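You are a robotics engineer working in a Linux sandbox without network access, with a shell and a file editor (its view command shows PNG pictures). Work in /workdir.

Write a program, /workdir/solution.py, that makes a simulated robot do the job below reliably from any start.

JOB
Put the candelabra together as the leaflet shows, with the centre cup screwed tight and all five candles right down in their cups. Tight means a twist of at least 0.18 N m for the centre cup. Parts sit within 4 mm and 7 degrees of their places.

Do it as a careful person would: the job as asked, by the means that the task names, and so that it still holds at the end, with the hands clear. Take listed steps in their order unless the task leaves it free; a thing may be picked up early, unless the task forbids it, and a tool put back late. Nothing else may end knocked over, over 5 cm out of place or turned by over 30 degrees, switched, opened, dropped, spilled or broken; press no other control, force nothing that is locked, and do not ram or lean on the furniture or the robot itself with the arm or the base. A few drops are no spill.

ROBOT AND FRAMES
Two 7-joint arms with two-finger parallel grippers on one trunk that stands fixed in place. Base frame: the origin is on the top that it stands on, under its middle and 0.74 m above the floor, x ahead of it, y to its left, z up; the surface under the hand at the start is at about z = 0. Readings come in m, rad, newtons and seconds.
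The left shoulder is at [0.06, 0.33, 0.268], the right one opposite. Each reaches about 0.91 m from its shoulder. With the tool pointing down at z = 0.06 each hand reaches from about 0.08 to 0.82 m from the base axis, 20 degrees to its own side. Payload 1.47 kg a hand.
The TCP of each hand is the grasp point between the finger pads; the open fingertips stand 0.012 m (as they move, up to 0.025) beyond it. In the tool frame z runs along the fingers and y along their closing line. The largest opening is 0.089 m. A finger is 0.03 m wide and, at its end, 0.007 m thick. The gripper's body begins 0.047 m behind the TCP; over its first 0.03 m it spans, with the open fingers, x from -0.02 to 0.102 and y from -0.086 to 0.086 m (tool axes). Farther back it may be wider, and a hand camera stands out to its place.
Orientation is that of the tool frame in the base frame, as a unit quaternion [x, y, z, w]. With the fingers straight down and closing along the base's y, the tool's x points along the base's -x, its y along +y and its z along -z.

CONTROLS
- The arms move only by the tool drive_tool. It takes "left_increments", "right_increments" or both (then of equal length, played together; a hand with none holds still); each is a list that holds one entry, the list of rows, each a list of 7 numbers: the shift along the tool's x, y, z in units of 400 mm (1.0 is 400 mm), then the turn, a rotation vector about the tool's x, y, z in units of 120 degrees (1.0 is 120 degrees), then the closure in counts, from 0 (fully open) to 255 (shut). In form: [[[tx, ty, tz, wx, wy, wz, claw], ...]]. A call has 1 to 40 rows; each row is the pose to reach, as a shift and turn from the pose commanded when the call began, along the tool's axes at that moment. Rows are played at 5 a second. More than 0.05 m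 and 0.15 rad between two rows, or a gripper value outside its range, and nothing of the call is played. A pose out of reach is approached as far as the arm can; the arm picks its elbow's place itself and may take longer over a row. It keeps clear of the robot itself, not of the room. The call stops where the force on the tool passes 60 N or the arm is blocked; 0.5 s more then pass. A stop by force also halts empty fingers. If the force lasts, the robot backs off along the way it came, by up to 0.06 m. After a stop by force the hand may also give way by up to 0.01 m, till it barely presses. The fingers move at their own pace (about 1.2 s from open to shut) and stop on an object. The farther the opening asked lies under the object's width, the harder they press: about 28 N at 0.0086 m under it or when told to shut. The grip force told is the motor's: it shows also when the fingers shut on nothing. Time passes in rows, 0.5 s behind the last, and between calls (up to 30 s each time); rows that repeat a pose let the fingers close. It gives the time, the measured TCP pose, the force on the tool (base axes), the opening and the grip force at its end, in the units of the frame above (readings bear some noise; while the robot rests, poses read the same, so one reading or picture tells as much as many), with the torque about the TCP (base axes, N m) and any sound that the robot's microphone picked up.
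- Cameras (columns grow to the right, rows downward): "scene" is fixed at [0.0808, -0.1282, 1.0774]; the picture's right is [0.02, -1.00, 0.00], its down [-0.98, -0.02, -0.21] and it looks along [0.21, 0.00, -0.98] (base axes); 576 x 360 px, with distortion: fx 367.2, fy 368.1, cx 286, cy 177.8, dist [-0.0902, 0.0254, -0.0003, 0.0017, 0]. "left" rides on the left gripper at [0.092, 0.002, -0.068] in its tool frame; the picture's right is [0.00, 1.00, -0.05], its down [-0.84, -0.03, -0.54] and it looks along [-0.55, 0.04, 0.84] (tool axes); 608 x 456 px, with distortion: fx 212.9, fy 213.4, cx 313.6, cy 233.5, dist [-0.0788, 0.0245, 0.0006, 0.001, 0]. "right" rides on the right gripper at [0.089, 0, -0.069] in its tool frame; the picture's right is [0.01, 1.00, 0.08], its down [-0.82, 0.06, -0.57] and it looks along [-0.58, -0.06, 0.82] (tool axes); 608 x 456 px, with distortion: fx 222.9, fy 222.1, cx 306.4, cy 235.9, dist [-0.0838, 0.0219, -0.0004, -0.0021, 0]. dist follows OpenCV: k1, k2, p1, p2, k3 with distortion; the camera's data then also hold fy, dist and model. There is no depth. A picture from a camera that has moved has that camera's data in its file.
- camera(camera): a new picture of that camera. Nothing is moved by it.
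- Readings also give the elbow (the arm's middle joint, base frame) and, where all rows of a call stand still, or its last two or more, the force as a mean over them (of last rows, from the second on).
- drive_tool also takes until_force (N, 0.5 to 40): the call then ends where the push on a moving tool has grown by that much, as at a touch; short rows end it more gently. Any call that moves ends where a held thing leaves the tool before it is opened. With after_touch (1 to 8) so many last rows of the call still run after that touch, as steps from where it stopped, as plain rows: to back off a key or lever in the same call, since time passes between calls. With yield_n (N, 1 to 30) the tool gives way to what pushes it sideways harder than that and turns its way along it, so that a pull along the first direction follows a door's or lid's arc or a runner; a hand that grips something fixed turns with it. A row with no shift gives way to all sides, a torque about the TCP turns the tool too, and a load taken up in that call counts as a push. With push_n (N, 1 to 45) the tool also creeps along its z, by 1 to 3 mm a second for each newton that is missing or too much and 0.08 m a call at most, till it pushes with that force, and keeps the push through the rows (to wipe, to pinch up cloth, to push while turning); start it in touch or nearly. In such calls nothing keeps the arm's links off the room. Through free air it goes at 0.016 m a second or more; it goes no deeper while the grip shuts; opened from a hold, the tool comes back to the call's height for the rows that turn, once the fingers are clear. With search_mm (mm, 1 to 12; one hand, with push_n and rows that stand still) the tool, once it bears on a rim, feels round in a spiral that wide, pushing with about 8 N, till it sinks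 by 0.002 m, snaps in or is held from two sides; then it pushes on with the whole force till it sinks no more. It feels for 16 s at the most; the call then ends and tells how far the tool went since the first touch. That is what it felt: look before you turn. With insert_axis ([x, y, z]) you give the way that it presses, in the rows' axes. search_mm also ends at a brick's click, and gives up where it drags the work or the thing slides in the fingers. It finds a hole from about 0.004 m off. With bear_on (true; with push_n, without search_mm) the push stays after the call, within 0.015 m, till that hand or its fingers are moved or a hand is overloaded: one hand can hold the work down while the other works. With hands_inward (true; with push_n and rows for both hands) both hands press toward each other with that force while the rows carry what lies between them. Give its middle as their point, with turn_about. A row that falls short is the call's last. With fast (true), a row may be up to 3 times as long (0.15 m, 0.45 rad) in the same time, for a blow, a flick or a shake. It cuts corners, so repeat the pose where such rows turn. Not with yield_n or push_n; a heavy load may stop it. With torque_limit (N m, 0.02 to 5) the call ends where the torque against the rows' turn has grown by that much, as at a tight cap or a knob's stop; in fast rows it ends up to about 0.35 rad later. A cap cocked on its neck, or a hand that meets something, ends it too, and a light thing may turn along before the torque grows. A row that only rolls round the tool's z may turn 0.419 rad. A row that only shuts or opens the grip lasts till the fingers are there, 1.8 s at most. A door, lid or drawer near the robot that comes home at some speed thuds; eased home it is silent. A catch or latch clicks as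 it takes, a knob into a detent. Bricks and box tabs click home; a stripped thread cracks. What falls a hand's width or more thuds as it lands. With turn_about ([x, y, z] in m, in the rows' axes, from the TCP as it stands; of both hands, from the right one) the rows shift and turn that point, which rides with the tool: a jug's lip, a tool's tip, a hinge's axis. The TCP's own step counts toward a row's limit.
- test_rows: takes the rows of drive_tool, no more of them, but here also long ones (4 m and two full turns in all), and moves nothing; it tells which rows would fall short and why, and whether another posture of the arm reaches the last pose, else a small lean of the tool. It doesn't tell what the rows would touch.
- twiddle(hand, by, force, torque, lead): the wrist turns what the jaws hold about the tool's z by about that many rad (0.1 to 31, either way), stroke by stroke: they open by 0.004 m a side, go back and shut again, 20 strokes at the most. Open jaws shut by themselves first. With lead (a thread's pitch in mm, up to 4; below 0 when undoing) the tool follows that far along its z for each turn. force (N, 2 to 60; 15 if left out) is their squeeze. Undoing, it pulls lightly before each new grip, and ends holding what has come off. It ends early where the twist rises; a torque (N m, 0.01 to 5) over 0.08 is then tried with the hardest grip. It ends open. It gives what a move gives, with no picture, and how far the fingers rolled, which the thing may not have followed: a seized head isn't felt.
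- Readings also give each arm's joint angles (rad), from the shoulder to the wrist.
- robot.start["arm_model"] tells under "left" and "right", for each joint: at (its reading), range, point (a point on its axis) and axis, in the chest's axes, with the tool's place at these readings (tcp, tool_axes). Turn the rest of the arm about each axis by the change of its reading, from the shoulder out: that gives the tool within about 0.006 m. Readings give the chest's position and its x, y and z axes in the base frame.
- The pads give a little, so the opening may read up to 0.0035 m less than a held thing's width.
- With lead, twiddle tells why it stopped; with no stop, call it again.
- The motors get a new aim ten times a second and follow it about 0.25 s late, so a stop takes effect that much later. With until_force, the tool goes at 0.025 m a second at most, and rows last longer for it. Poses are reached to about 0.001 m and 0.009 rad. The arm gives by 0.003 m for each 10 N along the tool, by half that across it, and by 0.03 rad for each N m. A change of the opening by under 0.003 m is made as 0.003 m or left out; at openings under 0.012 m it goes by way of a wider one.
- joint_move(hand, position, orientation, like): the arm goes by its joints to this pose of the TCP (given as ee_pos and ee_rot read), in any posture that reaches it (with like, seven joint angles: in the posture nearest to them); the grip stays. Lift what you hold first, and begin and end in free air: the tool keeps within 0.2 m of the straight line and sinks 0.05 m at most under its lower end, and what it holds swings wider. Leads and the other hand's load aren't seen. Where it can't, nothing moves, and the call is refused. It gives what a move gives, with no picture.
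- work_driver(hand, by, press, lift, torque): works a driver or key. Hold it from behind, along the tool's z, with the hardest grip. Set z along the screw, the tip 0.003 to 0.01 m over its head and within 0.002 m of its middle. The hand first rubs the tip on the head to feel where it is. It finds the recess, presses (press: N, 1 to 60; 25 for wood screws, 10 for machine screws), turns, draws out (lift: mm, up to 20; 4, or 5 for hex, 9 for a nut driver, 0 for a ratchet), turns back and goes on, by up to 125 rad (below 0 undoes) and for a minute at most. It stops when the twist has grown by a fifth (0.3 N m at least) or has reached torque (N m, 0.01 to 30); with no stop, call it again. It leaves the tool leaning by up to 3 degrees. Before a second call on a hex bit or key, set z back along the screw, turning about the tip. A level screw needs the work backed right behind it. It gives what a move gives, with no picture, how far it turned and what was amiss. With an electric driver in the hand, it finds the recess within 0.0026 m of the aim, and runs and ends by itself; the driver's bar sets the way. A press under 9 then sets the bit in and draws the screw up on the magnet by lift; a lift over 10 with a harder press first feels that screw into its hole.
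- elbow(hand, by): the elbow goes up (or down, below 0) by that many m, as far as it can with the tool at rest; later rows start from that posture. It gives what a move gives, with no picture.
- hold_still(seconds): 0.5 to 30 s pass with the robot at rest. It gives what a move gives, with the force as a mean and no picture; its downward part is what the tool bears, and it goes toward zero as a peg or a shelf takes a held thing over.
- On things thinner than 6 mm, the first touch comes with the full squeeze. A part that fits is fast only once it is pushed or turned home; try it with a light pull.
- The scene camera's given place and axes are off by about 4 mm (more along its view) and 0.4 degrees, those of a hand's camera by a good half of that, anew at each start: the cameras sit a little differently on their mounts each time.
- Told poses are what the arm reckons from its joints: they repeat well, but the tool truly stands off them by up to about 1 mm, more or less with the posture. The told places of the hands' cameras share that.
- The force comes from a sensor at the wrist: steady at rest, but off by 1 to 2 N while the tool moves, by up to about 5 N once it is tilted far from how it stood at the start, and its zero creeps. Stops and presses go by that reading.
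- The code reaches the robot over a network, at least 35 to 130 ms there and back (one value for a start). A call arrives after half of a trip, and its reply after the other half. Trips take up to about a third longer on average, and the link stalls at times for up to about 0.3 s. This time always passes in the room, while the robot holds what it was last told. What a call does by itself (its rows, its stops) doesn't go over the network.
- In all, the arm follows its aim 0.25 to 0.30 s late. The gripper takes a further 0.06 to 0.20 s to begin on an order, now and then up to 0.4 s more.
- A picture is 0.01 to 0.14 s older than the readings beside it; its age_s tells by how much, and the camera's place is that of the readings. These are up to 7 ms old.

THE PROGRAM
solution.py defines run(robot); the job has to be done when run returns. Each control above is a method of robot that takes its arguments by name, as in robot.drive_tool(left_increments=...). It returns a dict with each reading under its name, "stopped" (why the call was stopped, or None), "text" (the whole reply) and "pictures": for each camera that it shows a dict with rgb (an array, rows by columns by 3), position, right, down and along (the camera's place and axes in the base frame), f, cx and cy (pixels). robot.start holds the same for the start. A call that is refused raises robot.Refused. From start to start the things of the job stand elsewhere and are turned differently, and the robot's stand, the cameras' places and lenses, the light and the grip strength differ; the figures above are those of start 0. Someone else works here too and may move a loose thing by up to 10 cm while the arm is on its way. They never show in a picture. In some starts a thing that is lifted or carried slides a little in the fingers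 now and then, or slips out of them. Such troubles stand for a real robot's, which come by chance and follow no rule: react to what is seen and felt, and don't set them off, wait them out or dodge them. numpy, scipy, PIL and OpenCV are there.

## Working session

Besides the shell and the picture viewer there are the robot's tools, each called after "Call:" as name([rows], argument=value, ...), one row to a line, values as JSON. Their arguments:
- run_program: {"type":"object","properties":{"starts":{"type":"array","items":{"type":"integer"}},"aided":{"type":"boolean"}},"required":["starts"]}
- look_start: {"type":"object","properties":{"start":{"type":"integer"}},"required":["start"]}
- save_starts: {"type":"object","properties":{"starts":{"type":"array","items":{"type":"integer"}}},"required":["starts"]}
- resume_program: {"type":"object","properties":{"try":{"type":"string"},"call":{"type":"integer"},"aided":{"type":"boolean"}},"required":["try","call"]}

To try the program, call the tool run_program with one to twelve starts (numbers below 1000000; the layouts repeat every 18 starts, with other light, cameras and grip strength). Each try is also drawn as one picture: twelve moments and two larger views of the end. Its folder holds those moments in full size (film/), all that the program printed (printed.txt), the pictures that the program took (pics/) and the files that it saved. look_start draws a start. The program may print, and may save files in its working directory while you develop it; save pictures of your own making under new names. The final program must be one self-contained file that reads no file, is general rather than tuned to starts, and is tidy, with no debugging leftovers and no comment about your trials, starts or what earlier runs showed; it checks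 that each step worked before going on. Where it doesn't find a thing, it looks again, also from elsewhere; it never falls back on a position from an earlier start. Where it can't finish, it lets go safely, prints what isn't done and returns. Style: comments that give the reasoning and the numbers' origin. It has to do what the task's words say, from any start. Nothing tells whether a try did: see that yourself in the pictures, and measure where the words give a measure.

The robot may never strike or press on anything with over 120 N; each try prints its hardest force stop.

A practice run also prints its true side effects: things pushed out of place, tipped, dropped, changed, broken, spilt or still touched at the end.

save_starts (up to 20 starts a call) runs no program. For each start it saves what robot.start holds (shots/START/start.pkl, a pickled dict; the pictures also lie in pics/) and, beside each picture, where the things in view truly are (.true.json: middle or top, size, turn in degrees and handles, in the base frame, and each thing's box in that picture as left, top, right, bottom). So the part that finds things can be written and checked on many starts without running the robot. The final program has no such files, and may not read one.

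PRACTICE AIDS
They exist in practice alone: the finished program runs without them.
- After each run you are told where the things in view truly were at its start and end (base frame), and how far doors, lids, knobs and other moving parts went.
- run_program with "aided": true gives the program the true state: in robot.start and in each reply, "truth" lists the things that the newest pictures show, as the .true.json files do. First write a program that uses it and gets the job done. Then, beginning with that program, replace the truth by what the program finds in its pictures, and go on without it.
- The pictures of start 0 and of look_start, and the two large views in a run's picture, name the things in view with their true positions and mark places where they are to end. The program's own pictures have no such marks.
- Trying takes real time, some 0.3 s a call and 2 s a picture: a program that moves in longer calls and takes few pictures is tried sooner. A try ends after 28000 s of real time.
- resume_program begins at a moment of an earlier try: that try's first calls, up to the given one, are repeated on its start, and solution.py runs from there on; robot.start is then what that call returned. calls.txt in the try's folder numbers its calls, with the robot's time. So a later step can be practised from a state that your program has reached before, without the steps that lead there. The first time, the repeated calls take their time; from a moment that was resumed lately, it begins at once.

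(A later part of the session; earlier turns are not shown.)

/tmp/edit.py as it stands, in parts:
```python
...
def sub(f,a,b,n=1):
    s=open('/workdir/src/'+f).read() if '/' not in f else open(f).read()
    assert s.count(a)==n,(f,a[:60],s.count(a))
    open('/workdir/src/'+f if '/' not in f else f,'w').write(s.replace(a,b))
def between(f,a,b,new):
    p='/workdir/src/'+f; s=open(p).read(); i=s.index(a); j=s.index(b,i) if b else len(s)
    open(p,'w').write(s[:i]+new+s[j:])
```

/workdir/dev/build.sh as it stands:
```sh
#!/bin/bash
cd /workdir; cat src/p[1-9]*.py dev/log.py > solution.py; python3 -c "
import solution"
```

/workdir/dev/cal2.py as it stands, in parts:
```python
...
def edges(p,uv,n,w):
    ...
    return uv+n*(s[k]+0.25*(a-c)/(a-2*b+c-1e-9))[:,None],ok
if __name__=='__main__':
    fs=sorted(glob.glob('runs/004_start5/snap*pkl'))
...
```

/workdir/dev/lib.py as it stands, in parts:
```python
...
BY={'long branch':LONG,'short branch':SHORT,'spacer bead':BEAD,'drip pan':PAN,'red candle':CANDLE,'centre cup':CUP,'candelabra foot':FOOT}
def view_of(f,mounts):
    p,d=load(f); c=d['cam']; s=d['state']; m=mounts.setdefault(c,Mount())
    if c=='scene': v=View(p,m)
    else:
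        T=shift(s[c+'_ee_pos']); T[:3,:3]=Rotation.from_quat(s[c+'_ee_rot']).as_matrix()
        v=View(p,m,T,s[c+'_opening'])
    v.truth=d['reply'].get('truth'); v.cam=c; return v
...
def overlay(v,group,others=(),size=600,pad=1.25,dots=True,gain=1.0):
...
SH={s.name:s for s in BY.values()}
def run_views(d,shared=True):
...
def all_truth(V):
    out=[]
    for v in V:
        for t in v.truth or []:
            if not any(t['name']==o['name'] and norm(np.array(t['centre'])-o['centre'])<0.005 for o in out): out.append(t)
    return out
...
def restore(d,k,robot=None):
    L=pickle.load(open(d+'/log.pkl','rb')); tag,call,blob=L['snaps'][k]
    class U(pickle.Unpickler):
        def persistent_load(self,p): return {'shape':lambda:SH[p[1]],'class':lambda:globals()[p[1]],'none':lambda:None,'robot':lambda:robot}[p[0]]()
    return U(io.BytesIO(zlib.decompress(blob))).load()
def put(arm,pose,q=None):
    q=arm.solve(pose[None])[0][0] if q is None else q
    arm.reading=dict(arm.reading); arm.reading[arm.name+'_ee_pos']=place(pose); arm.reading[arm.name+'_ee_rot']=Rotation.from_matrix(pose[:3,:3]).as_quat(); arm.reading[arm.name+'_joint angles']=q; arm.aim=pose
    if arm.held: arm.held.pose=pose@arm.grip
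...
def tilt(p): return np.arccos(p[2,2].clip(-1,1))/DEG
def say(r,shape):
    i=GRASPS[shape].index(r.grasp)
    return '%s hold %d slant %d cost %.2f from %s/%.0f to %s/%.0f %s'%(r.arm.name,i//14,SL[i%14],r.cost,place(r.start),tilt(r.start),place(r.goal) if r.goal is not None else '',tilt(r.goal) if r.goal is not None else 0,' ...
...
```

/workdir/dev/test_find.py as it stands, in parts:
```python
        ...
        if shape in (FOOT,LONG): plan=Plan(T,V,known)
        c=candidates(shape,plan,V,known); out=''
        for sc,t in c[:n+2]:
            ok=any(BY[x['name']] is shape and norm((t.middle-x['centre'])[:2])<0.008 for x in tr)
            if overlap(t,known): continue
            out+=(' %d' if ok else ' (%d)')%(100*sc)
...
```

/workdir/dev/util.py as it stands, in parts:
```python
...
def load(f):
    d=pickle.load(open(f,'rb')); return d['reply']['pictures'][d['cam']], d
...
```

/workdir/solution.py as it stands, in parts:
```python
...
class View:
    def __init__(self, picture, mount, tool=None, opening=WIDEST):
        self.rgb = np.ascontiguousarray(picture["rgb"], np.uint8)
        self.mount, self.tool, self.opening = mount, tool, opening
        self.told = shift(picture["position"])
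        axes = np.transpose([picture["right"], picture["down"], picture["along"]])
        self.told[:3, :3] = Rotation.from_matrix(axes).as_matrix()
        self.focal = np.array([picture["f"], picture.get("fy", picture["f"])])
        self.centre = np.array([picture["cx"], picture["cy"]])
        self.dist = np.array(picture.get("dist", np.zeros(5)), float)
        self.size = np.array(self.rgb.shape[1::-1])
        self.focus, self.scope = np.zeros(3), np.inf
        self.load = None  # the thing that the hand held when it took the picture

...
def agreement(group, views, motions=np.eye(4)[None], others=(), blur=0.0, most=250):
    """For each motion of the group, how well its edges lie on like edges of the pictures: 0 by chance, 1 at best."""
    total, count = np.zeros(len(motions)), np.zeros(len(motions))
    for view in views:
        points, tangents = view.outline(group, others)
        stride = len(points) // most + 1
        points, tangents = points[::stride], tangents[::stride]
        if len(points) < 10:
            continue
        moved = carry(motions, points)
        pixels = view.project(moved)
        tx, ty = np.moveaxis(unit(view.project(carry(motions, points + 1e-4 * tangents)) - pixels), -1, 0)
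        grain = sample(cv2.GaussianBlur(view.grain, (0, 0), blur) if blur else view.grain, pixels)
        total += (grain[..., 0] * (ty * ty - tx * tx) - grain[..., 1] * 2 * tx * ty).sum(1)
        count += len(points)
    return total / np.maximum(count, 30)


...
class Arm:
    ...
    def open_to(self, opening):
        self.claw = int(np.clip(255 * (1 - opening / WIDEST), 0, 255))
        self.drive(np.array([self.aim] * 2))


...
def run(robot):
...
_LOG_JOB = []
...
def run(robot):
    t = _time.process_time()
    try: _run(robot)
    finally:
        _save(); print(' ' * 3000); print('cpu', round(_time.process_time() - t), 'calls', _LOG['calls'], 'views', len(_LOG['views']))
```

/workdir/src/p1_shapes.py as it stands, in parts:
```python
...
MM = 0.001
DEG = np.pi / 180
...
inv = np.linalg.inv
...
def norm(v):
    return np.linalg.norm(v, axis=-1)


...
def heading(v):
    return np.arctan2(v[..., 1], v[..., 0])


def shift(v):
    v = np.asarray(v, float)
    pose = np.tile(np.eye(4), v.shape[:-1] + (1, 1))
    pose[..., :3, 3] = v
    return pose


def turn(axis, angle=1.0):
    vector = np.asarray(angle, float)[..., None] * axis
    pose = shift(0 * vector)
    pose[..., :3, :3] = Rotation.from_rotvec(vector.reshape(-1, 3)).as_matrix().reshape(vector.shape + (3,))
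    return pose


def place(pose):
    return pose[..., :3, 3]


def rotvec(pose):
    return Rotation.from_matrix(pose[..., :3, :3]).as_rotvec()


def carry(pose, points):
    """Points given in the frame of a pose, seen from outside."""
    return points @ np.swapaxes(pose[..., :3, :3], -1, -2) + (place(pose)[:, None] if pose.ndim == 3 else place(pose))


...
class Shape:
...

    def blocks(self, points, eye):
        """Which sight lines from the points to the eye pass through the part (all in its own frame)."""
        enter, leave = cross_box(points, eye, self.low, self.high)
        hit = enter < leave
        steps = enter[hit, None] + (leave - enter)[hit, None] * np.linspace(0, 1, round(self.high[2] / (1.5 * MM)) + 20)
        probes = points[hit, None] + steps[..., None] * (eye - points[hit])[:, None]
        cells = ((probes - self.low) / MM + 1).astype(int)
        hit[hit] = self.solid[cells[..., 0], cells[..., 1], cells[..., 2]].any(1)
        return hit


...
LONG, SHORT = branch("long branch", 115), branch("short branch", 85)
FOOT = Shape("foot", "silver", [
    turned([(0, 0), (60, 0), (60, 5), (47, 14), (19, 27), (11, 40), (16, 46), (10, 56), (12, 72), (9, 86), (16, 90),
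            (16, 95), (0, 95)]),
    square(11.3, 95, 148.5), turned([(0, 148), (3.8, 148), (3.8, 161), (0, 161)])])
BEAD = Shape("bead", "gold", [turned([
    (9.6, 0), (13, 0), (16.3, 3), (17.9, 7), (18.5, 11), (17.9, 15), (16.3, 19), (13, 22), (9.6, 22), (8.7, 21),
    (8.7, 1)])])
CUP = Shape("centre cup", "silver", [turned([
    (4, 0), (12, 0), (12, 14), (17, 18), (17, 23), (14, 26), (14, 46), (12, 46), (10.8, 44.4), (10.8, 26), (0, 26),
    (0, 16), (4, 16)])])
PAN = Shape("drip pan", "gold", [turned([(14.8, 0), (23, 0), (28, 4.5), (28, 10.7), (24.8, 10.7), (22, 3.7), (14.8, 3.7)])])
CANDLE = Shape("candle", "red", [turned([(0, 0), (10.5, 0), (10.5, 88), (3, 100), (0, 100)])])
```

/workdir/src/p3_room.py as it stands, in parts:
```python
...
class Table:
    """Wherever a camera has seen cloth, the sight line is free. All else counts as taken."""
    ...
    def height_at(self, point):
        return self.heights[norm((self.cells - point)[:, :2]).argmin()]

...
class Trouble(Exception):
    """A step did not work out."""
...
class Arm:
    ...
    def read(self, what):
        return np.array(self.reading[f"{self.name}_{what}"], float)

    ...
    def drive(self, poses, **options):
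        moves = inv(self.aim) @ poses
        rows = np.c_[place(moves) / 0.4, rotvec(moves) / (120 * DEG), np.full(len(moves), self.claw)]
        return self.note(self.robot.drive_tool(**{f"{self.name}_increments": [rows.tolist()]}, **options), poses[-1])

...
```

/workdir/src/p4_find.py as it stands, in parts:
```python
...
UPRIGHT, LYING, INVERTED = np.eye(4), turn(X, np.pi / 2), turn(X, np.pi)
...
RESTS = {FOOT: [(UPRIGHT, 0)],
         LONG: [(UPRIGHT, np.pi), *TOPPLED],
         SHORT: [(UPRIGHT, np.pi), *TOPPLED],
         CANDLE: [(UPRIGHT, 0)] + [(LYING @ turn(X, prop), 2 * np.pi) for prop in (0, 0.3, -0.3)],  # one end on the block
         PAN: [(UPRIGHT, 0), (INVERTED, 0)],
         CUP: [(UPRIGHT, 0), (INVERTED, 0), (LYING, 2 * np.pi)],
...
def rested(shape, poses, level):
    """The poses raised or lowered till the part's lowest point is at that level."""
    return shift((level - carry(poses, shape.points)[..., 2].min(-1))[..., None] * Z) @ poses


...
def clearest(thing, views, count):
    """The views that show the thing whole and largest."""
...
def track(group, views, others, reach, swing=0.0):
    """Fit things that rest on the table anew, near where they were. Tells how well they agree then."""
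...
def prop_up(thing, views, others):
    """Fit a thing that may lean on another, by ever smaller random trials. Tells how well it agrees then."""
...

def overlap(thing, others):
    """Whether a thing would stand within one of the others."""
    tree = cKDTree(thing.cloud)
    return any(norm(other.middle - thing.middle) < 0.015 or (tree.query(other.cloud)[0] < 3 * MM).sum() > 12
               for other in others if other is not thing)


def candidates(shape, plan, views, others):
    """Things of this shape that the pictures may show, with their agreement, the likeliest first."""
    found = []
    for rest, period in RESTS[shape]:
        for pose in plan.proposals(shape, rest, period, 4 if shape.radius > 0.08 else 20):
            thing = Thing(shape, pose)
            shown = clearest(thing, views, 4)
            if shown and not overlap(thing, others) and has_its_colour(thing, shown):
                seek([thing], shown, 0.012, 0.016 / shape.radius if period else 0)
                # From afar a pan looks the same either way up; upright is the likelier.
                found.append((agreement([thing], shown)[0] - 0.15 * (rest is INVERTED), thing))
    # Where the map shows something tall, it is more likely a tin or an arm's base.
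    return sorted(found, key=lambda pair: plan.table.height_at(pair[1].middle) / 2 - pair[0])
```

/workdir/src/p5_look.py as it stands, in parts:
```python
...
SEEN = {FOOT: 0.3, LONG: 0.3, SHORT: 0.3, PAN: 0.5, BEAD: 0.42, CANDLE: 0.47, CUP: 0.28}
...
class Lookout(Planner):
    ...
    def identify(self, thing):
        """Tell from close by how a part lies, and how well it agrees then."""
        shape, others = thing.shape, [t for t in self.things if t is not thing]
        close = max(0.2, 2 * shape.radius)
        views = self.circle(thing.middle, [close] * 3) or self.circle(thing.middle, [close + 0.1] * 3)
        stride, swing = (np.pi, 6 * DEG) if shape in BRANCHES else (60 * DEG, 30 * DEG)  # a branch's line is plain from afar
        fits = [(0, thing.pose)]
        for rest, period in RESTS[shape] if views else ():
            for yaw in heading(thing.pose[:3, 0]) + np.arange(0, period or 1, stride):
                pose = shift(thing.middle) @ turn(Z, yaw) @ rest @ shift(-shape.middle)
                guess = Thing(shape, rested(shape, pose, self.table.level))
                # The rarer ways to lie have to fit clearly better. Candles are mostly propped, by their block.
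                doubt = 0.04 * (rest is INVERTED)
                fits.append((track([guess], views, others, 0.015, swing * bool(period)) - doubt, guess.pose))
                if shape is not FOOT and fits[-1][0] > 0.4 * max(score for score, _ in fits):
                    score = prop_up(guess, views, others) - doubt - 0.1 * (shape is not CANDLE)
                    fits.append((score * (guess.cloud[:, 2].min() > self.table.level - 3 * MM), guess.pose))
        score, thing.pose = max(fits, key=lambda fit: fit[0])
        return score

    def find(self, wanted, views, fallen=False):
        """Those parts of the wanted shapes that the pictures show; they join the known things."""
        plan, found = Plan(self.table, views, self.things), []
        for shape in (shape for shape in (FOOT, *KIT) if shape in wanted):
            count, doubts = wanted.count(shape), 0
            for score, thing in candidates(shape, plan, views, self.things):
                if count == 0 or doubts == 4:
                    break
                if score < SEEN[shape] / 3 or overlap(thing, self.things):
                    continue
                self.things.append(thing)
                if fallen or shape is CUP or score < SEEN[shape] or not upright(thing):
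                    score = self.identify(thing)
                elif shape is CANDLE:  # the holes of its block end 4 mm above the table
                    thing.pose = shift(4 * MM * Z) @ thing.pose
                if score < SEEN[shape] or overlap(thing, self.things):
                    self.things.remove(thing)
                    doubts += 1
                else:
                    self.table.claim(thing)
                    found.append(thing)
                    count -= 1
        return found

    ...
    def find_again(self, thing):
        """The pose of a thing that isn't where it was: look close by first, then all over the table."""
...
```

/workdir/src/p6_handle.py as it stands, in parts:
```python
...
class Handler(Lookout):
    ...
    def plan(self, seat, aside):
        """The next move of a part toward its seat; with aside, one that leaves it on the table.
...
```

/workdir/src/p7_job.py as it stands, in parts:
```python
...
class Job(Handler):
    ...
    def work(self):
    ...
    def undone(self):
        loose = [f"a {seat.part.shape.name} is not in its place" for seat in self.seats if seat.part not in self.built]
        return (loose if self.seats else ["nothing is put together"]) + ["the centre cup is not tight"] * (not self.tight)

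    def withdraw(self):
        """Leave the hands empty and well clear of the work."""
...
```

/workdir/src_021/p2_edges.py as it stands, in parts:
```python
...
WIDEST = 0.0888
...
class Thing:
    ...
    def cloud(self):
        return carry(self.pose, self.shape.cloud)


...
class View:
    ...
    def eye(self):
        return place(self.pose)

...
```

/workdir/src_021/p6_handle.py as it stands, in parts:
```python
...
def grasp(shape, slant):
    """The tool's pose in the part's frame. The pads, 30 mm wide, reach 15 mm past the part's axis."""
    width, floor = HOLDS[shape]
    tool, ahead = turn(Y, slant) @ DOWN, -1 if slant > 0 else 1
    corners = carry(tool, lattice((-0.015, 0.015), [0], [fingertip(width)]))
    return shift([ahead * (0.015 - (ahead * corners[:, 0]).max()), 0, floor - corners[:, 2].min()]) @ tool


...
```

```bash
cd /workdir && cat > /tmp/t.py <<'EOF'
exec(open('/workdir/dev/lib.py').read())
d='runs/021_start6'
V,M,L=run_views(d,False)
job,seat=restore(d,13); p=seat.part
def circle(point,dist,arms=None):
    if len(dist)==4: return V[65:69]
    return clearest(Thing(BEAD,shift(point)),V[65:69]+V[105:140],3)
job.circle=circle
p.pose=rested(p.shape,p.pose,job.table.level)
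_id=job.identify
def ident(t):
    s=_id(t); print('identify',t.shape.name,round(s,2),t.middle*1000,tilt(t.pose)); return s
job.identify=ident
p.pose=job.find_again(p)
for t in job.things:
    if t.shape in (PAN,SHORT): print(t.shape.name,(t.middle*1000).round(1),round(tilt(t.pose)))
for x in all_truth(V[65:69]):
    if BY.get(x['name']) in (PAN,SHORT): print(x['name'],x['centre'],x['tilt'])
print(say(job.plan(seat,False),p.shape))
EOF
python3 /tmp/t.py
```

```text
identify short branch 0.45 [ 421.62 -123.35   13.24] 8.537736462515939e-07
identify drip pan 0.25 [238.79 -40.55  -2.76] 0.0
short branch [ 421.6 -123.4   13.2] 0
drip pan [ 470.  -120.    -2.8] 0
drip pan [262.6 199.7  -2.8] 0
drip pan [540.2 384.7  -2.8] 0
drip pan [407.  291.5  -2.8] 0
short branch [0.422, -0.123, 0.012] 0
drip pan [0.405, 0.291, -0.003] 0
drip pan [0.58, 0.378, -0.003] 0
drip pan [0.263, 0.199, -0.003] 0
drip pan [0.439, -0.114, 0.006] 160
left hold 1 slant 0 cost 1.56 from [ 0.42 -0.12 -0.01]/0 to [ 0.58  0.2  -0.01]/0 
```

```bash
cd /workdir && cat > /tmp/e4.py <<'EOF'
exec(open('/workdir/dev/edit.py').read())
sub('p4_find.py','def candidates(shape, plan, views, others):','def candidates(shape, plan, views):')
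sub('p4_find.py','if shown and not overlap(thing, others) and has_its_colour','if shown and has_its_colour')
sub('p5_look.py','candidates(shape, plan, views, self.things)','candidates(shape, plan, views)')
sub('p5_look.py','''                if score < SEEN[shape] / 3 or overlap(thing, self.things):
''','''                # A fallen part may lie on one of another kind.
                if score < SEEN[shape] / 3 or overlap(thing, [t for t in self.things if t.shape is shape or not fallen]):
''')
sub('p5_look.py','doubt = 0.04 *','doubt = 0.06 *')
sub('/workdir/dev/test_find.py','candidates(shape,plan,V,known)','candidates(shape,plan,V)')
EOF
python3 /tmp/e4.py; python3 /tmp/t.py
```

```text
identify short branch 0.45 [ 421.62 -123.35   13.24] 8.537736462515939e-07
identify drip pan 0.52 [ 436.35 -115.74   -2.76] 0.0
identify drip pan 0.53 [ 435.31 -115.2    -2.76] 0.0
identify drip pan 0.15 [ 452.99 -194.34   -2.76] 0.0
identify drip pan 0.4 [388.02 -55.29  -2.76] 0.0
short branch [ 421.6 -123.4   13.2] 0
drip pan [ 470.  -120.    -2.8] 0
drip pan [262.6 199.7  -2.8] 0
drip pan [540.2 384.7  -2.8] 0
drip pan [407.  291.5  -2.8] 0
short branch [0.422, -0.123, 0.012] 0
drip pan [0.405, 0.291, -0.003] 0
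drip pan [0.58, 0.378, -0.003] 0
drip pan [0.263, 0.199, -0.003] 0
drip pan [0.439, -0.114, 0.006] 160
left hold 1 slant 0 cost 1.56 from [ 0.42 -0.12 -0.01]/0 to [ 0.58  0.2  -0.01]/0 
```

```bash
cd /workdir && cat > /tmp/t2.py <<'EOF'
exec(open('/workdir/dev/lib.py').read())
d='runs/021_start6'
V,M,L=run_views(d,False)
job,seat=restore(d,14); br=seat.part
vs=V[65:69]
ims=[]
for rest in (UPRIGHT,INVERTED):
    g=Thing(PAN,rested(PAN,shift([.436,-.116,0])@rest,job.table.level))
    s=track([g],vs,[br],0.015); o=overlap(g,[br]); s2=prop_up(g,vs,[br])
    print(round(s,2),o,round(s2,2),overlap(g,[br]),g.middle*1000,tilt(g.pose),g.cloud[:,2].min()-job.table.level)
    ims.append(np.hstack([overlay(v,[g],[br],size=300,pad=1.8,dots=rest is INVERTED) for v in vs]))
cv2.imwrite('/tmp/a.png',np.vstack(ims)[:,:,::-1])
EOF
python3 /tmp/t2.py
```

```text
0.69 True 0.67 False [ 438.61 -114.96    5.24] 20.01985705160423 0.0011044180810285019
0.74 True 0.78 True [ 438.79 -115.32    3.85] 162.02180216740328 -0.0004753677857656548
```

View /tmp/a.png

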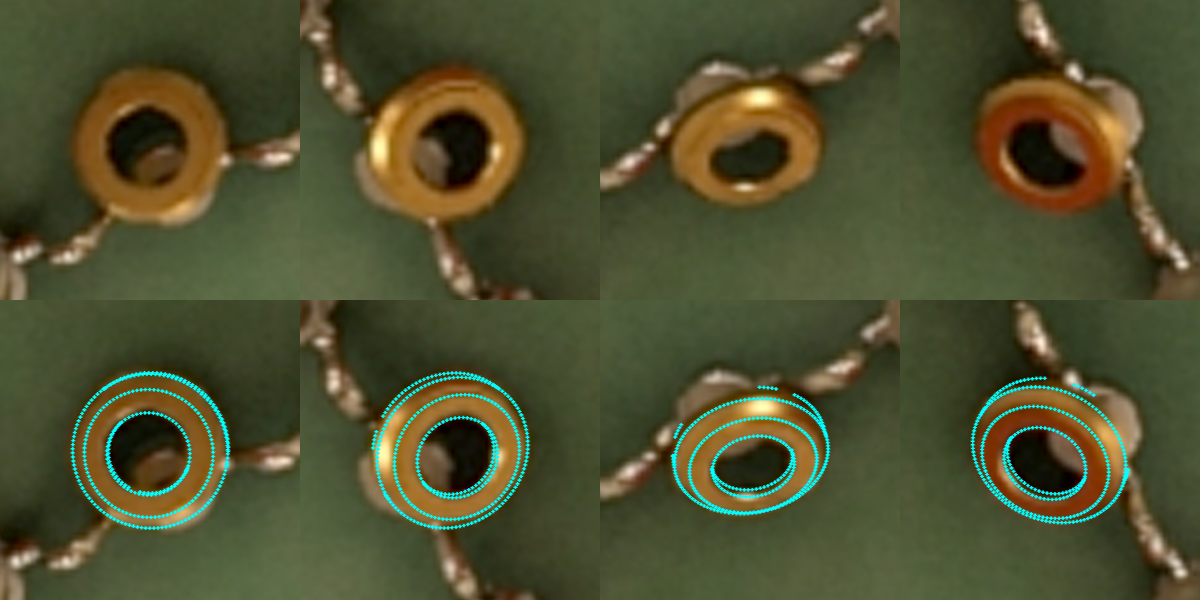

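```bash
cd /workdir && cat > /tmp/e5.py <<'EOF'
exec(open('/workdir/dev/edit.py').read())
sub('p1_shapes.py','''    def blocks(self, points, eye):''','''    def contains(self, points):
        cells = ((points - self.low) / MM + 1).astype(int).clip(0, np.array(self.solid.shape) - 1)
        return self.solid[cells[..., 0], cells[..., 1], cells[..., 2]]

    def blocks(self, points, eye):''')
sub('p1_shapes.py','''        probes = points[hit, None] + steps[..., None] * (eye - points[hit])[:, None]
        cells = ((probes - self.low) / MM + 1).astype(int)
        hit[hit] = self.solid[cells[..., 0], cells[..., 1], cells[..., 2]].any(1)
''','''        hit[hit] = self.contains(points[hit, None] + steps[..., None] * (eye - points[hit])[:, None]).any(1)
''')
between('p4_find.py','def overlap(','def candidates(','''def overlap(thing, others):
    """Whether a thing would stand within one of the others. A few points may, where they merely touch."""
    def sunk(a, b):
        return b.shape.contains(carry(inv(b.pose), a.cloud)).sum()

    return any(norm(other.middle - thing.middle) < 0.01 or sunk(thing, other) + sunk(other, thing) > 12
               for other in others if other is not thing)


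''')
between('p5_look.py','        fits = [(0, thing.pose)]','    def find(self','''        fits = []
        for rest, period in RESTS[shape] if views else ():
            for yaw in heading(thing.pose[:3, 0]) + np.arange(0, period or 1, stride):
                pose = shift(thing.middle) @ turn(Z, yaw) @ rest @ shift(-shape.middle)
                guess = Thing(shape, rested(shape, pose, self.table.level))
                # The rarer ways to lie have to fit clearly better. Candles are mostly propped up, by their block.
                doubt = 0.06 * (rest is INVERTED)
                fits.append((track([guess], views, others, 0.015, swing * bool(period)) - doubt, copy.copy(guess)))
                if shape is not FOOT and fits[-1][0] > 0.4 * max(score for score, _ in fits):
                    fits.append((prop_up(guess, views, others) - doubt - 0.1 * (shape is not CANDLE), guess))
        possible = [(score, guess.pose) for score, guess in fits
                    if guess.cloud[:, 2].min() > self.table.level - 3 * MM and not overlap(guess, others)]
        score, thing.pose = max(possible, key=lambda fit: fit[0], default=(0, thing.pose))
        return score

''')
sub('p5_look.py','if score < SEEN[shape] or overlap(thing, self.things):\n                    self.things.remove','if score < SEEN[shape]:\n                    self.things.remove')
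EOF
python3 /tmp/e5.py; python3 /tmp/t2.py; python3 /tmp/t.py | head -5; (python3 dev/test_find.py runs/021_start{0,2,3,5,6,7} > /tmp/mc1.txt 2>&1 &  python3 dev/test_find.py runs/021_start{8,9,10,11,12,13} > /tmp/mc2.txt 2>&1; wait); cat /tmp/mc1.txt /tmp/mc2.txt | cut -c1-200
```

```text
0.69 True 0.67 True [ 438.61 -114.96    5.24] 20.01985705160423 0.0011044180810285019
0.74 True 0.78 False [ 438.79 -115.32    3.85] 162.02180216740328 -0.0004753677857656548
identify short branch 0.45 [ 421.62 -123.35   13.24] 8.537736462515939e-07
identify drip pan 0.52 [ 437.74 -115.39    5.77] 163.0354102809699
short branch [ 421.6 -123.4   13.2] 0
drip pan [ 437.7 -115.4    5.8] 163
drip pan [262.6 199.7  -2.8] 0
/021_start0 |foo 48 (15) (13) |lon 47 (29) |sho 53 (26) |dri 86 85 82 81 |bea 73 |can 63 60 59 58 57 (19) |cen MISS
/021_start2 |foo 48 (9) (12) |lon 42 (15) |sho 35 |dri 81 77 76 74 |bea 73 |can 67 65 66 64 60 (-5) (-6) |cen (43) (43) MISS
/021_start3 |foo 55 (17) (17) |lon 47 |sho 49 |dri 81 79 78 75 |bea 77 |can 63 62 62 58 58 (31) (10) |cen 57
/021_start5 |foo 64 (18) (13) |lon 54 |sho 43 |dri 85 84 82 80 |bea 78 |can 69 65 62 62 53 |cen 47
/021_start6 |foo 62 (15) (12) |lon 54 (18) |sho 54 |dri 87 86 86 85 |bea 78 |can 66 58 58 58 56 (-3) (-4) |cen MISS
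/021_start7 |foo 59 (21) (11) |lon 56 (19) |sho 52 |dri 87 84 84 79 |bea 79 |can 66 63 60 59 59 |cen 59
/021_start8 |foo 55 (24) (16) |lon 53 (14) (15) |sho 48 |dri 88 88 86 84 |bea 76 |can 71 65 63 57 55 (38) (22) |cen MISS
/021_start9 |foo 56 (19) (10) |lon 46 |sho 44 |dri 86 85 84 78 |bea 81 |can 70 69 67 66 65 |cen (53) (49) MISS
021_start10 |foo 59 (12) (14) |lon 54 (20) |sho 55 |dri 87 86 85 85 |bea 81 |can 69 68 62 61 61 |cen 55
021_start11 |foo 51 (13) (15) |lon 40 |sho 40 |dri 84 81 75 74 |bea 79 |can 62 61 58 56 53 (3) (0) |cen 52
021_start12 |foo 49 (19) (15) |lon 43 (21) (14) |sho 50 |dri 86 85 84 81 |bea 74 |can 71 68 68 68 68 (-4) (-5) |cen 52 (46) (46)
021_start13 |foo 62 (16) (15) |lon 39 (26) (20) |sho 55 |dri 84 83 81 79 |bea 80 |can 70 68 65 65 65 |cen MISS
```

```bash
cd /workdir && cat > /tmp/e6.py <<'EOF'
exec(open('/workdir/dev/edit.py').read())
between('p4_find.py','def overlap(','def candidates(','''def hugs(thing, others):
    """Whether a thing lies so close to another that it may be no more than that one's edges."""
    tree = cKDTree(thing.cloud)
    return any(norm((other.middle - thing.middle)[:2]) < 0.015 or (tree.query(other.cloud)[0] < 3 * MM).sum() > 12
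               for other in others if other is not thing)


def pierces(thing, others):
    """Whether a thing reaches into another, by more than the few points that may where they touch."""
    def sunk(a, b):
        return b.shape.contains(carry(inv(b.pose), a.cloud)).sum()

    return any(sunk(thing, other) + sunk(other, thing) > 12 for other in others)


''')
sub('p4_find.py','def candidates(shape, plan, views):','def candidates(shape, plan, views, others):')
sub('p4_find.py','key=lambda pair: plan.table.height_at(pair[1].middle) / 2 - pair[0])','key=lambda pair: plan.table.height_at(pair[1].middle) / 2 + 0.3 * hugs(pair[1], others) - pair[0])')
sub('p5_look.py','candidates(shape, plan, views)','candidates(shape, plan, views, self.things)')
sub('p5_look.py','or overlap(thing, [t','or hugs(thing, [t')
sub('p5_look.py','if score < SEEN[shape]:\n                    self.things.remove','if score < SEEN[shape] + 0.15 * hugs(thing, self.things):\n                    self.things.remove')
between('p5_look.py','                # The rarer ways','    def find(self','''                # The rarer ways to lie have to fit clearly better. Candles are mostly propped up, by their block.
                doubt = 0.06 * (rest is INVERTED)
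                fits.append((track([guess], views, others, 0.015, swing * bool(period)), doubt, copy.copy(guess)))
                if shape is not FOOT and fits[-1][0] > 0.4 * max(fit[0] for fit in fits):
                    fits.append((prop_up(guess, views, others), doubt + 0.1 * (shape is not CANDLE), guess))
        possible = [(score, doubt, guess.pose) for score, doubt, guess in fits
                    if guess.cloud[:, 2].min() > self.table.level - 3 * MM and not pierces(guess, others)]
        score, _, thing.pose = max(possible, key=lambda fit: fit[0] - fit[1], default=(0, 0, thing.pose))
        return score

''')
sub('/workdir/dev/test_find.py','candidates(shape,plan,V)','[c for c in candidates(shape,plan,V,known) if not hugs(c[1],known)]')
sub('/workdir/dev/test_find.py','overlap(t,known)','hugs(t,known)')
EOF
python3 /tmp/e6.py; cat > /tmp/t3.py <<'EOF'
exec(open('/workdir/dev/lib.py').read())
for d,i in [('5',46),('7',78),('7',107),('9',63),('10',49),('11',70),('5',33),('0',33)]:
    V,M,L=run_views('runs/021_start'+d,False); vs=V[i-2:i+1]; e=vs[-1].entry
    things=[Thing(SH[a],p) for a,p,_ in e['things']]; t=things[-1]
    j=Job.__new__(Job); j.things=things; j.table=Table(); j.table.level=e['level']; j.circle=lambda *a:vs
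    s='%s %.2f:'%(t.shape.name,j.identify(t))
    for sh in (CUP,BEAD,PAN,CANDLE):
        g=Thing(sh,shift(t.middle-sh.middle)); s+='  %s %.2f %s/%.0f'%(sh.name,j.identify(g),hugs(g,things),tilt(g.pose))
    print(s,flush=True)
EOF
python3 /tmp/t3.py & python3 dev/test_find.py runs/021_start{0,2,6,8,9,12,13} | sed 's/|foo.*|cen/cen/'; wait
```

```text
drip pan 0.86:  centre cup 0.00 True/0  bead 0.36 True/90  drip pan 0.00 True/0  candle 0.13 False/73
drip pan 0.94:  centre cup 0.57 True/0  bead 0.59 True/90  drip pan 0.00 True/0  candle 0.75 True/0
candle 0.91:  centre cup 0.00 True/0  bead 0.00 True/0  drip pan 0.16 True/180  candle 0.00 True/0
drip pan 0.85:  centre cup 0.14 True/0  bead 0.39 True/90  drip pan 0.00 True/0  candle 0.13 False/73
bead 0.92:  centre cup 0.00 True/0  bead 0.00 True/0  drip pan 0.00 True/0  candle 0.26 False/73
drip pan 0.87:  centre cup 0.00 True/0  bead 0.34 True/90  drip pan 0.00 True/0  candle 0.13 False/134
centre cup 0.64:  centre cup 0.00 True/0  bead 0.00 True/0  drip pan 0.00 True/0  candle 0.00 True/0
centre cup 0.48:  centre cup 0.00 True/0  bead 0.00 True/0  drip pan 0.00 True/0  candle 0.00 True/0
/021_start0 cen (25) (24) 19
/021_start2 cen (17) (17) 13
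/021_start6 cen 24
/021_start8 cen (25) (25) (20) MISS
/021_start9 cen 22 (11)
021_start12 cen 52
021_start13 cen 24 (21) (15)
```

```bash
cd /workdir && cat > dev/inject.py <<'EOF'

# ---- practice only: lets a few parts fall on the way, to exercise the recovery ----
_swing = Arm.swing
_DROP = {}
def _swing2(self, goal, angles):
    _swing(self, goal, angles)
    job = _LOG_JOB[0]
    key = round(float(job.robot.start['pictures']['scene']['position'][0]), 4) if 'scene' in job.robot.start.get('pictures', {}) else 0
    if not self.held or key in _SPARED or not job.seats: return
    if not _DROP:
        rng = np.random.default_rng(int(abs(key) * 1e4))
        for choices in _GROUPS: _DROP[int(rng.choice(choices))] = int(rng.integers(1, 4))
    i = [s.part for s in job.seats].index(self.held)
    if _DROP.get(i, 0) > 0:
        _DROP[i] -= 1
        if _DROP[i] == 0 or norm((self.held.middle - job.foot.middle)[:2]) < 0.2:
            _DROP[i] = 0
            print('* DROP', self.held.shape.name, self.held.middle, 'foot', job.foot.middle)
            held, self.held = self.held, None
            self.open_to(self.opening + 0.008); self.held = held; self.open_to(0)
Arm.swing = _swing2
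EOF
python3 - <<'EOF'
import pickle,subprocess
subprocess.run('/workdir/dev/build.sh')
k=[round(float(pickle.load(open(f'/workdir/shots/{i}/start.pkl','rb'))['pictures']['scene']['position'][0]),4) for i in range(40)]
print(k)
open('/workdir/solution.py','a').write(f"\n_SPARED={[k[i] for i in (2,3,6,12)]}\n_GROUPS=[(0,2),(1,3),(4,5,6,7),(8,9,10,11,12)]\n"+open('/workdir/dev/inject.py').read())
EOF
python3 -c "import solution"; python3 -m pyflakes solution.py 2>/dev/null | head
```

```text
[0.0808, 0.0331, 0.5972, 0.025, -0.2855, 0.3561, -0.1285, 0.3304, -0.0318, 0.4169, 0.4613, -0.6979, 0.409, -0.1613, -0.1569, 0.3002, 0.0723, 0.2872, -0.0926, 0.0347, 0.7055, 0.0042, 0.7437, 0.3552, 0.6989, -0.6946, -0.0677, 0.5431, 0.3943, -0.4054, -0.1133, 0.7279, -0.0963, 0.6898, -0.0305, 0.4016, -0.0985, -0.0026, 0.6826, -0.1039]
```

```bash
cd /workdir && cat > dev/smoke.py <<'EOF'
# runs the job from a snapshot against a kinematic stand-in, with the vision stubbed
exec(open('/workdir/dev/lib.py').read())
class Fake:
    class Refused(Exception): pass
    def out(s,arm,pose,stop=None,q=None):
        a=copy.copy(arm); a.held=None; put(a,pose,q); r=a.reading; r['stopped']=stop; s.calls+=1
        r[arm.name+'_opening']=max(WIDEST*(1-arm.claw/255),s.width); r[arm.name+'_moment']=[0,0,0.3*(arm.claw==255)]; return r
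    def arm(s,n): return s.job.arms[n=='right']
    def joint_move(s,hand,position,orientation,like): return s.out(s.arm(hand),shift(position)@turn(Rotation.from_quat(orientation).as_rotvec()),q=np.array(like))
    def twiddle(s,hand,**k): return s.out(s.arm(hand),s.arm(hand).aim,'x')
    def drive_tool(s,**k):
        n='left' if 'left_increments' in k else 'right'; rows=np.array(k[n+'_increments'][0]); assert len(rows)<=40,len(rows)
        P=shift(rows[:,:3]*.4)@turn(rows[:,3:6]*120*DEG); D=inv(np.concatenate([[np.eye(4)],P[:-1]]))@P
        assert norm(place(D)).max()<.05 and norm(rotvec(D)).max()<.15
        return s.out(s.arm(n),s.arm(n).aim@P[-1])
def stub(job,r,v):
    r.job=job; r.width=0; r.calls=0; Arm.look=lambda a:copy.copy(v)
    globals()['track']=lambda *a,**k:1; globals()['refine']=lambda *a,**k:None
    job.sight_held=lambda *a:None; job.sight_stand=lambda *a:True; job.table.carve=lambda v:None; job.prepare=lambda:None
    def take(t,m): r.width=m.grasp.width; Job.take(job,t,m)
    def gauge(seat,views):
        seat.part.pose=seat.pose
        if seat.part not in job.built: job.built.append(seat.part)
    def find_again(t):
        return rested(PAN,shift(place(t.pose)),job.table.level) if t.shape is PAN and 70<tilt(t.pose)<80 else t.pose
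    job.take=take; job.gauge=gauge; job.find_again=find_again
if __name__=='__main__':
    d=sys.argv[1]; V,M,L=run_views(d,False); r=Fake(); job,seat=restore(d,int(sys.argv[2]),r); stub(job,r,V[0])
    Trouble.__init__=lambda s,*a:print('TROUBLE',*a)
    job.work(); job.withdraw(); print(job.undone(),r.calls)
EOF
python3 dev/smoke.py runs/021_start0 0 &
cat > /tmp/t4.py <<'EOF'
exec(open('/workdir/dev/lib.py').read())
for d in ['runs/021_start2','runs/021_start0','runs/021_start7']:
    V,M,L=run_views(d,False); job,_=restore(d,len(L['snaps'])-1); vs=V[-3:]
    for t,(a,p,_) in zip(sorted(job.things,key=lambda t:t.shape.name),sorted(vs[0].entry['things'],key=lambda x:x[0])):
        if t.shape is not CANDLE and t.shape is not PAN: t.pose=p
    job.seats[-1].part.pose=job.seats[-1].pose
    for seat in job.seats[8:]:
        t=time.time(); r=job.gauge(seat,vs); x=min((x for x in all_truth(vs) if x['name']=='red candle'),key=lambda x:norm(seat.part.middle-x['centre']))
        print(d[-7:],r and round(r*1000,1),'true rise %.1f tilt %d'%((x['centre'][2]-0.05-place(seat.pose)[2])*1000,x['tilt']),'seen tilt %.1f'%tilt(seat.part.pose),'%.1fs'%(time.time()-t))
EOF
python3 /tmp/t4.py; wait
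```

```text
_start2 8.1 true rise 10.5 tilt 4 seen tilt 3.5 1.5s
_start2 -0.8 true rise 0.5 tilt 3 seen tilt 2.5 1.3s
_start2 -0.9 true rise 0.5 tilt 1 seen tilt 1.5 1.3s
_start2 -0.7 true rise 0.5 tilt 1 seen tilt 1.4 1.3s
_start2 -0.5 true rise 0.5 tilt 1 seen tilt 1.0 1.4s
_start0 -1.6 true rise 0.1 tilt 3 seen tilt 2.5 1.5s
_start0 -1.7 true rise 0.1 tilt 0 seen tilt 1.2 1.4s
_start0 -0.4 true rise 0.1 tilt 1 seen tilt 1.1 1.4s
_start0 -1.1 true rise 0.1 tilt 1 seen tilt 0.6 1.5s
_start0 -0.4 true rise -0.9 tilt 0 seen tilt 0.6 1.5s
_start7 -1.1 true rise -0.2 tilt 1 seen tilt 0.7 1.6s
_start7 0.1 true rise -0.2 tilt 1 seen tilt 0.2 1.6s
_start7 -1.1 true rise -0.2 tilt 0 seen tilt 0.2 1.5s
_start7 -0.2 true rise -0.2 tilt 1 seen tilt 1.1 1.5s
_start7 -0.0 true rise -0.2 tilt 1 seen tilt 0.6 1.5sTraceback (most recent call last):
  File "/workdir/dev/smoke.py", line 30, in <module>
    job.work(); job.withdraw(); print(job.undone(),r.calls)
    ~~~~~~~~^^
  File "/workdir/src/p7_job.py", line 258, in work
    self.persist(self.advance, seat)
    ~~~~~~~~~~~~^^^^^^^^^^^^^^^^^^^^
  File "/workdir/src/p7_job.py", line 62, in persist
    if step(seat):
       ~~~~^^^^^^
  File "/workdir/src/p7_job.py", line 108, in advance
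    self.run_down(arm)
    ~~~~~~~~~~~~~^^^^^
  File "/workdir/src/p7_job.py", line 207, in run_down
    arm.open_to(HOLDS[CUP][0] + 0.01)
                ^^^^^
NameError: name 'HOLDS' is not defined
```

```bash
cd /workdir && sed -i 's/arm.open_to(HOLDS\[CUP\]\[0\] + 0.01)/arm.open_to(arm.width + 0.01)/' src/p7_job.py && grep -n -E 'HOLDS|CARRYING|RIGHTING|LAYING|STRAIGHT|overlap|grasp\(' src/*.py; python3 dev/smoke.py runs/021_start0 0 && cat > dev/build_inject.sh <<'EOF'
#!/bin/bash
# build_inject.sh SPARED GROUPS
cd /workdir; dev/build.sh; printf '\n_SPARED=%s\n_GROUPS=%s\n' "$1" "$2" >> solution.py; cat dev/inject.py >> solution.py; python3 -c "import solution"
EOF
chmod +x dev/build_inject.sh; dev/build_inject.sh '[0.5972,0.025,-0.1285,0.409]' '[(0,2),(1,3),(4,5,6,7),(8,9,10,11,12)]'
```

```text
src/p4_find.py:25:    """Which tints may be of that colour. The ranges overlap, since hues and light vary."""
[] 320
```

Call:
run_program(starts=[2,3,6,12,1,4,14,15,16,17,18,26], aided=true)

```text
start 2: the program ran to its end; ended at 1336 s after 617 calls; force stops 0; side effects: none; picture: runs/023_start2/film.png
truly, at the start (base frame, m): long branch middle [0.692, 0.24, 0.017], turned 36.0 degrees; spacer bead middle [0.339, 0.421, 0.007], turned 84.0 degrees; short branch middle [0.438, -0.061, 0.017], turned -117.0 degrees; drip pan middle [0.365, 0.301, 0.001], turned -35.0 degrees; drip pan middle [0.678, 0.423, 0.001], turned -50.0 degrees; drip pan middle [0.478, 0.375, 0.001], turned -128.0 degrees; drip pan middle [0.517, 0.525, 0.001], turned -81.0 degrees; red candle middle [0.189, 0.086, 0.05], turned -179.0 degrees; red candle middle [0.145, 0.046, 0.05], turned 1.0 degrees; red candle middle [0.101, 0.005, 0.05], turned -79.0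 degrees; red candle middle [0.208, 0.022, 0.05], turned -17.0 degrees; red candle middle [0.164, -0.019, 0.05], turned 22.0 degrees; centre cup middle [0.305, 0.127, 0.013], turned 112.0 degrees; candelabra foot middle [0.411, 0.167, 0.077], turned -166.0 degrees; candle holder block middle [0.165, 0.024, 0.008], turned -138.0 degrees
truly, at the end (base frame, m): long branch middle [0.411, 0.167, 0.112], turned 12.0 degrees; spacer bead middle [0.412, 0.167, 0.118], turned -130.0 degrees; short branch middle [0.411, 0.167, 0.15], turned 102.0 degrees; drip pan middle [0.299, 0.144, 0.114], turned -141.0 degrees; drip pan middle [0.43, 0.084, 0.152], turned 7.0 degrees; drip pan middle [0.524, 0.192, 0.114], turned -49.0 degrees; drip pan middle [0.393, 0.251, 0.152], turned 66.0 degrees; red candle middle [0.299, 0.144, 0.163], turned 127.0 degrees; red candle middle [0.429, 0.085, 0.201], turned -72.0 degrees; red candle middle [0.412, 0.167, 0.221], turned 32.0 degrees; red candle middle [0.524, 0.192, 0.163], turned 175.0 degrees; red candle middle [0.393, 0.25, 0.201], turned -10.0 degrees; centre cup middle [0.412, 0.167, 0.168], turned -29.0 degrees
                                                                                                                                                                                                                                                                                                                                                                                                                                                                                                                                                                                                                                                                                                                                                                                                                                                                                                                                                                                                                                                                                                                                                                                                                                                                   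                                                                                                                                                                                                                                                                                                                                                                                                                                                                                                                                                                                                                                                                                                                                                                                                                                                                                                                                                                                                                                                                                                                                                                                                                                                                                                    
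cpu 172 calls 615 views 155

start 3: the program ran to its end; ended at 945 s after 404 calls; force stops 0; side effects: none; picture: runs/023_start3/film.png
truly, at the start (base frame, m): long branch middle [0.458, -0.06, 0.02], turned -103.0 degrees; spacer bead middle [0.384, -0.415, 0.01], turned -106.0 degrees; short branch middle [0.513, -0.501, 0.02], turned -3.0 degrees; drip pan middle [0.176, -0.284, 0.004], turned 102.0 degrees; drip pan middle [0.161, -0.067, 0.004], turned -29.0 degrees; drip pan middle [0.227, -0.104, 0.004], turned -137.0 degrees; drip pan middle [0.368, 0.081, 0.004], turned -125.0 degrees; red candle middle [0.23, -0.471, 0.053], turned 113.0 degrees; red candle middle [0.212, -0.528, 0.053], turned 134.0 degrees; red candle middle [0.193, -0.585, 0.053], turned 4.0 degrees; red candle middle [0.278, -0.518, 0.053], turned 59.0 degrees; red candle middle [0.26, -0.575, 0.053], turned 133.0 degrees; centre cup middle [0.268, -0.398, 0.022], turned -101.0 degrees; leaflet middle [0.608, -0.018, 0.131], turned -96.0 degrees; candelabra foot middle [0.334, -0.261, 0.08], turned -151.0 degrees; candle holder block middle [0.24, -0.537, 0.011], turned -108.0 degrees
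truly, at the end (base frame, m): long branch middle [0.458, -0.06, 0.02], turned -103.0 degrees; spacer bead middle [0.384, -0.415, 0.01], turned -106.0 degrees; short branch middle [0.513, -0.501, 0.02], turned -3.0 degrees; drip pan middle [0.339, -0.043, 0.004], turned -61.0 degrees; drip pan middle [0.161, -0.067, 0.004], turned -29.0 degrees; drip pan middle [0.227, -0.104, 0.004], turned -137.0 degrees; drip pan middle [0.368, 0.081, 0.004], turned -125.0 degrees; red candle middle [0.23, -0.471, 0.053], turned 113.0 degrees; red candle middle [0.212, -0.528, 0.053], turned 134.0 degrees; red candle middle [0.193, -0.585, 0.053], turned 4.0 degrees; red candle middle [0.278, -0.518, 0.053], turned 59.0 degrees; red candle middle [0.26, -0.575, 0.053], turned 133.0 degrees; centre cup middle [0.268, -0.398, 0.022], turned -101.0 degrees; leaflet middle [0.608, -0.018, 0.131], turned -96.0 degrees; candelabra foot middle [0.334, -0.261, 0.08], turned -151.0 degrees
                                                                                                                                                                                                                                                                                                                                                                                                                                                                                                                                                                                                                                                                                                                                                                                                                                                                                                                                                                                                                                                                                                                                                                                                                                                                                                                                                                                                                                                                      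                                                                                                                                                                                                                                                                                                                                                                                                                                                                                                                                                                                                                                                                                                                                                                                                                                                                                                                                                                                                                                                                                                 
cpu 213 calls 404 views 132

start 6: the program ran to its end; ended at 1185 s after 507 calls; force stops 0; side effects: none; picture: runs/023_start6/film.png
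truly, at the start (base frame, m): long branch middle [0.67, 0.14, 0.012], turned -133.0 degrees; spacer bead middle [0.558, 0.243, 0.002], turned -90.0 degrees; short branch middle [0.363, -0.254, 0.012], turned 103.0 degrees; drip pan middle [0.405, 0.291, -0.003], turned 85.0 degrees; drip pan middle [0.539, 0.384, -0.003], turned -92.0 degrees; drip pan middle [0.263, 0.199, -0.003], turned 70.0 degrees; drip pan middle [0.468, -0.119, -0.003], turned -167.0 degrees; red candle middle [0.198, 0.014, 0.045], turned -59.0 degrees; red candle middle [0.148, -0.018, 0.045], turned -50.0 degrees; red candle middle [0.097, -0.051, 0.045], turned 149.0 degrees; red candle middle [0.206, -0.052, 0.045], turned 152.0 degrees; red candle middle [0.155, -0.085, 0.045], turned 36.0 degrees; centre cup middle [0.218, 0.086, 0.008], turned 158.0 degrees; candelabra foot middle [0.393, 0.087, 0.072], turned -105.0 degrees; candle holder block middle [0.164, -0.043, 0.003], turned -147.0 degrees; wax taper tin middle [0.332, -0.41, 0.057], turned -104.0 degrees
truly, at the end (base frame, m): long branch middle [0.391, 0.091, 0.107], turned 71.0 degrees; spacer bead middle [0.391, 0.09, 0.113], turned 25.0 degrees; short branch middle [0.391, 0.09, 0.145], turned 160.0 degrees; drip pan middle [0.354, -0.019, 0.11], turned -72.0 degrees; drip pan middle [0.311, 0.119, 0.148], turned 21.0 degrees; drip pan middle [0.429, 0.2, 0.11], turned 30.0 degrees; drip pan middle [0.472, 0.061, 0.148], turned -97.0 degrees; red candle middle [0.428, 0.2, 0.159], turned -17.0 degrees; red candle middle [0.472, 0.062, 0.196], turned -24.0 degrees; red candle middle [0.391, 0.091, 0.217], turned 150.0 degrees; red candle middle [0.354, -0.017, 0.159], turned -113.0 degrees; red candle middle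 [0.311, 0.12, 0.197], turned -60.0 degrees; centre cup middle [0.391, 0.09, 0.163], turned -47.0 degrees; wax taper tin middle [0.332, -0.41, 0.057], turned -104.0 degrees; silver polish tin middle [0.209, -0.455, 0.042], turned 171.0 degrees
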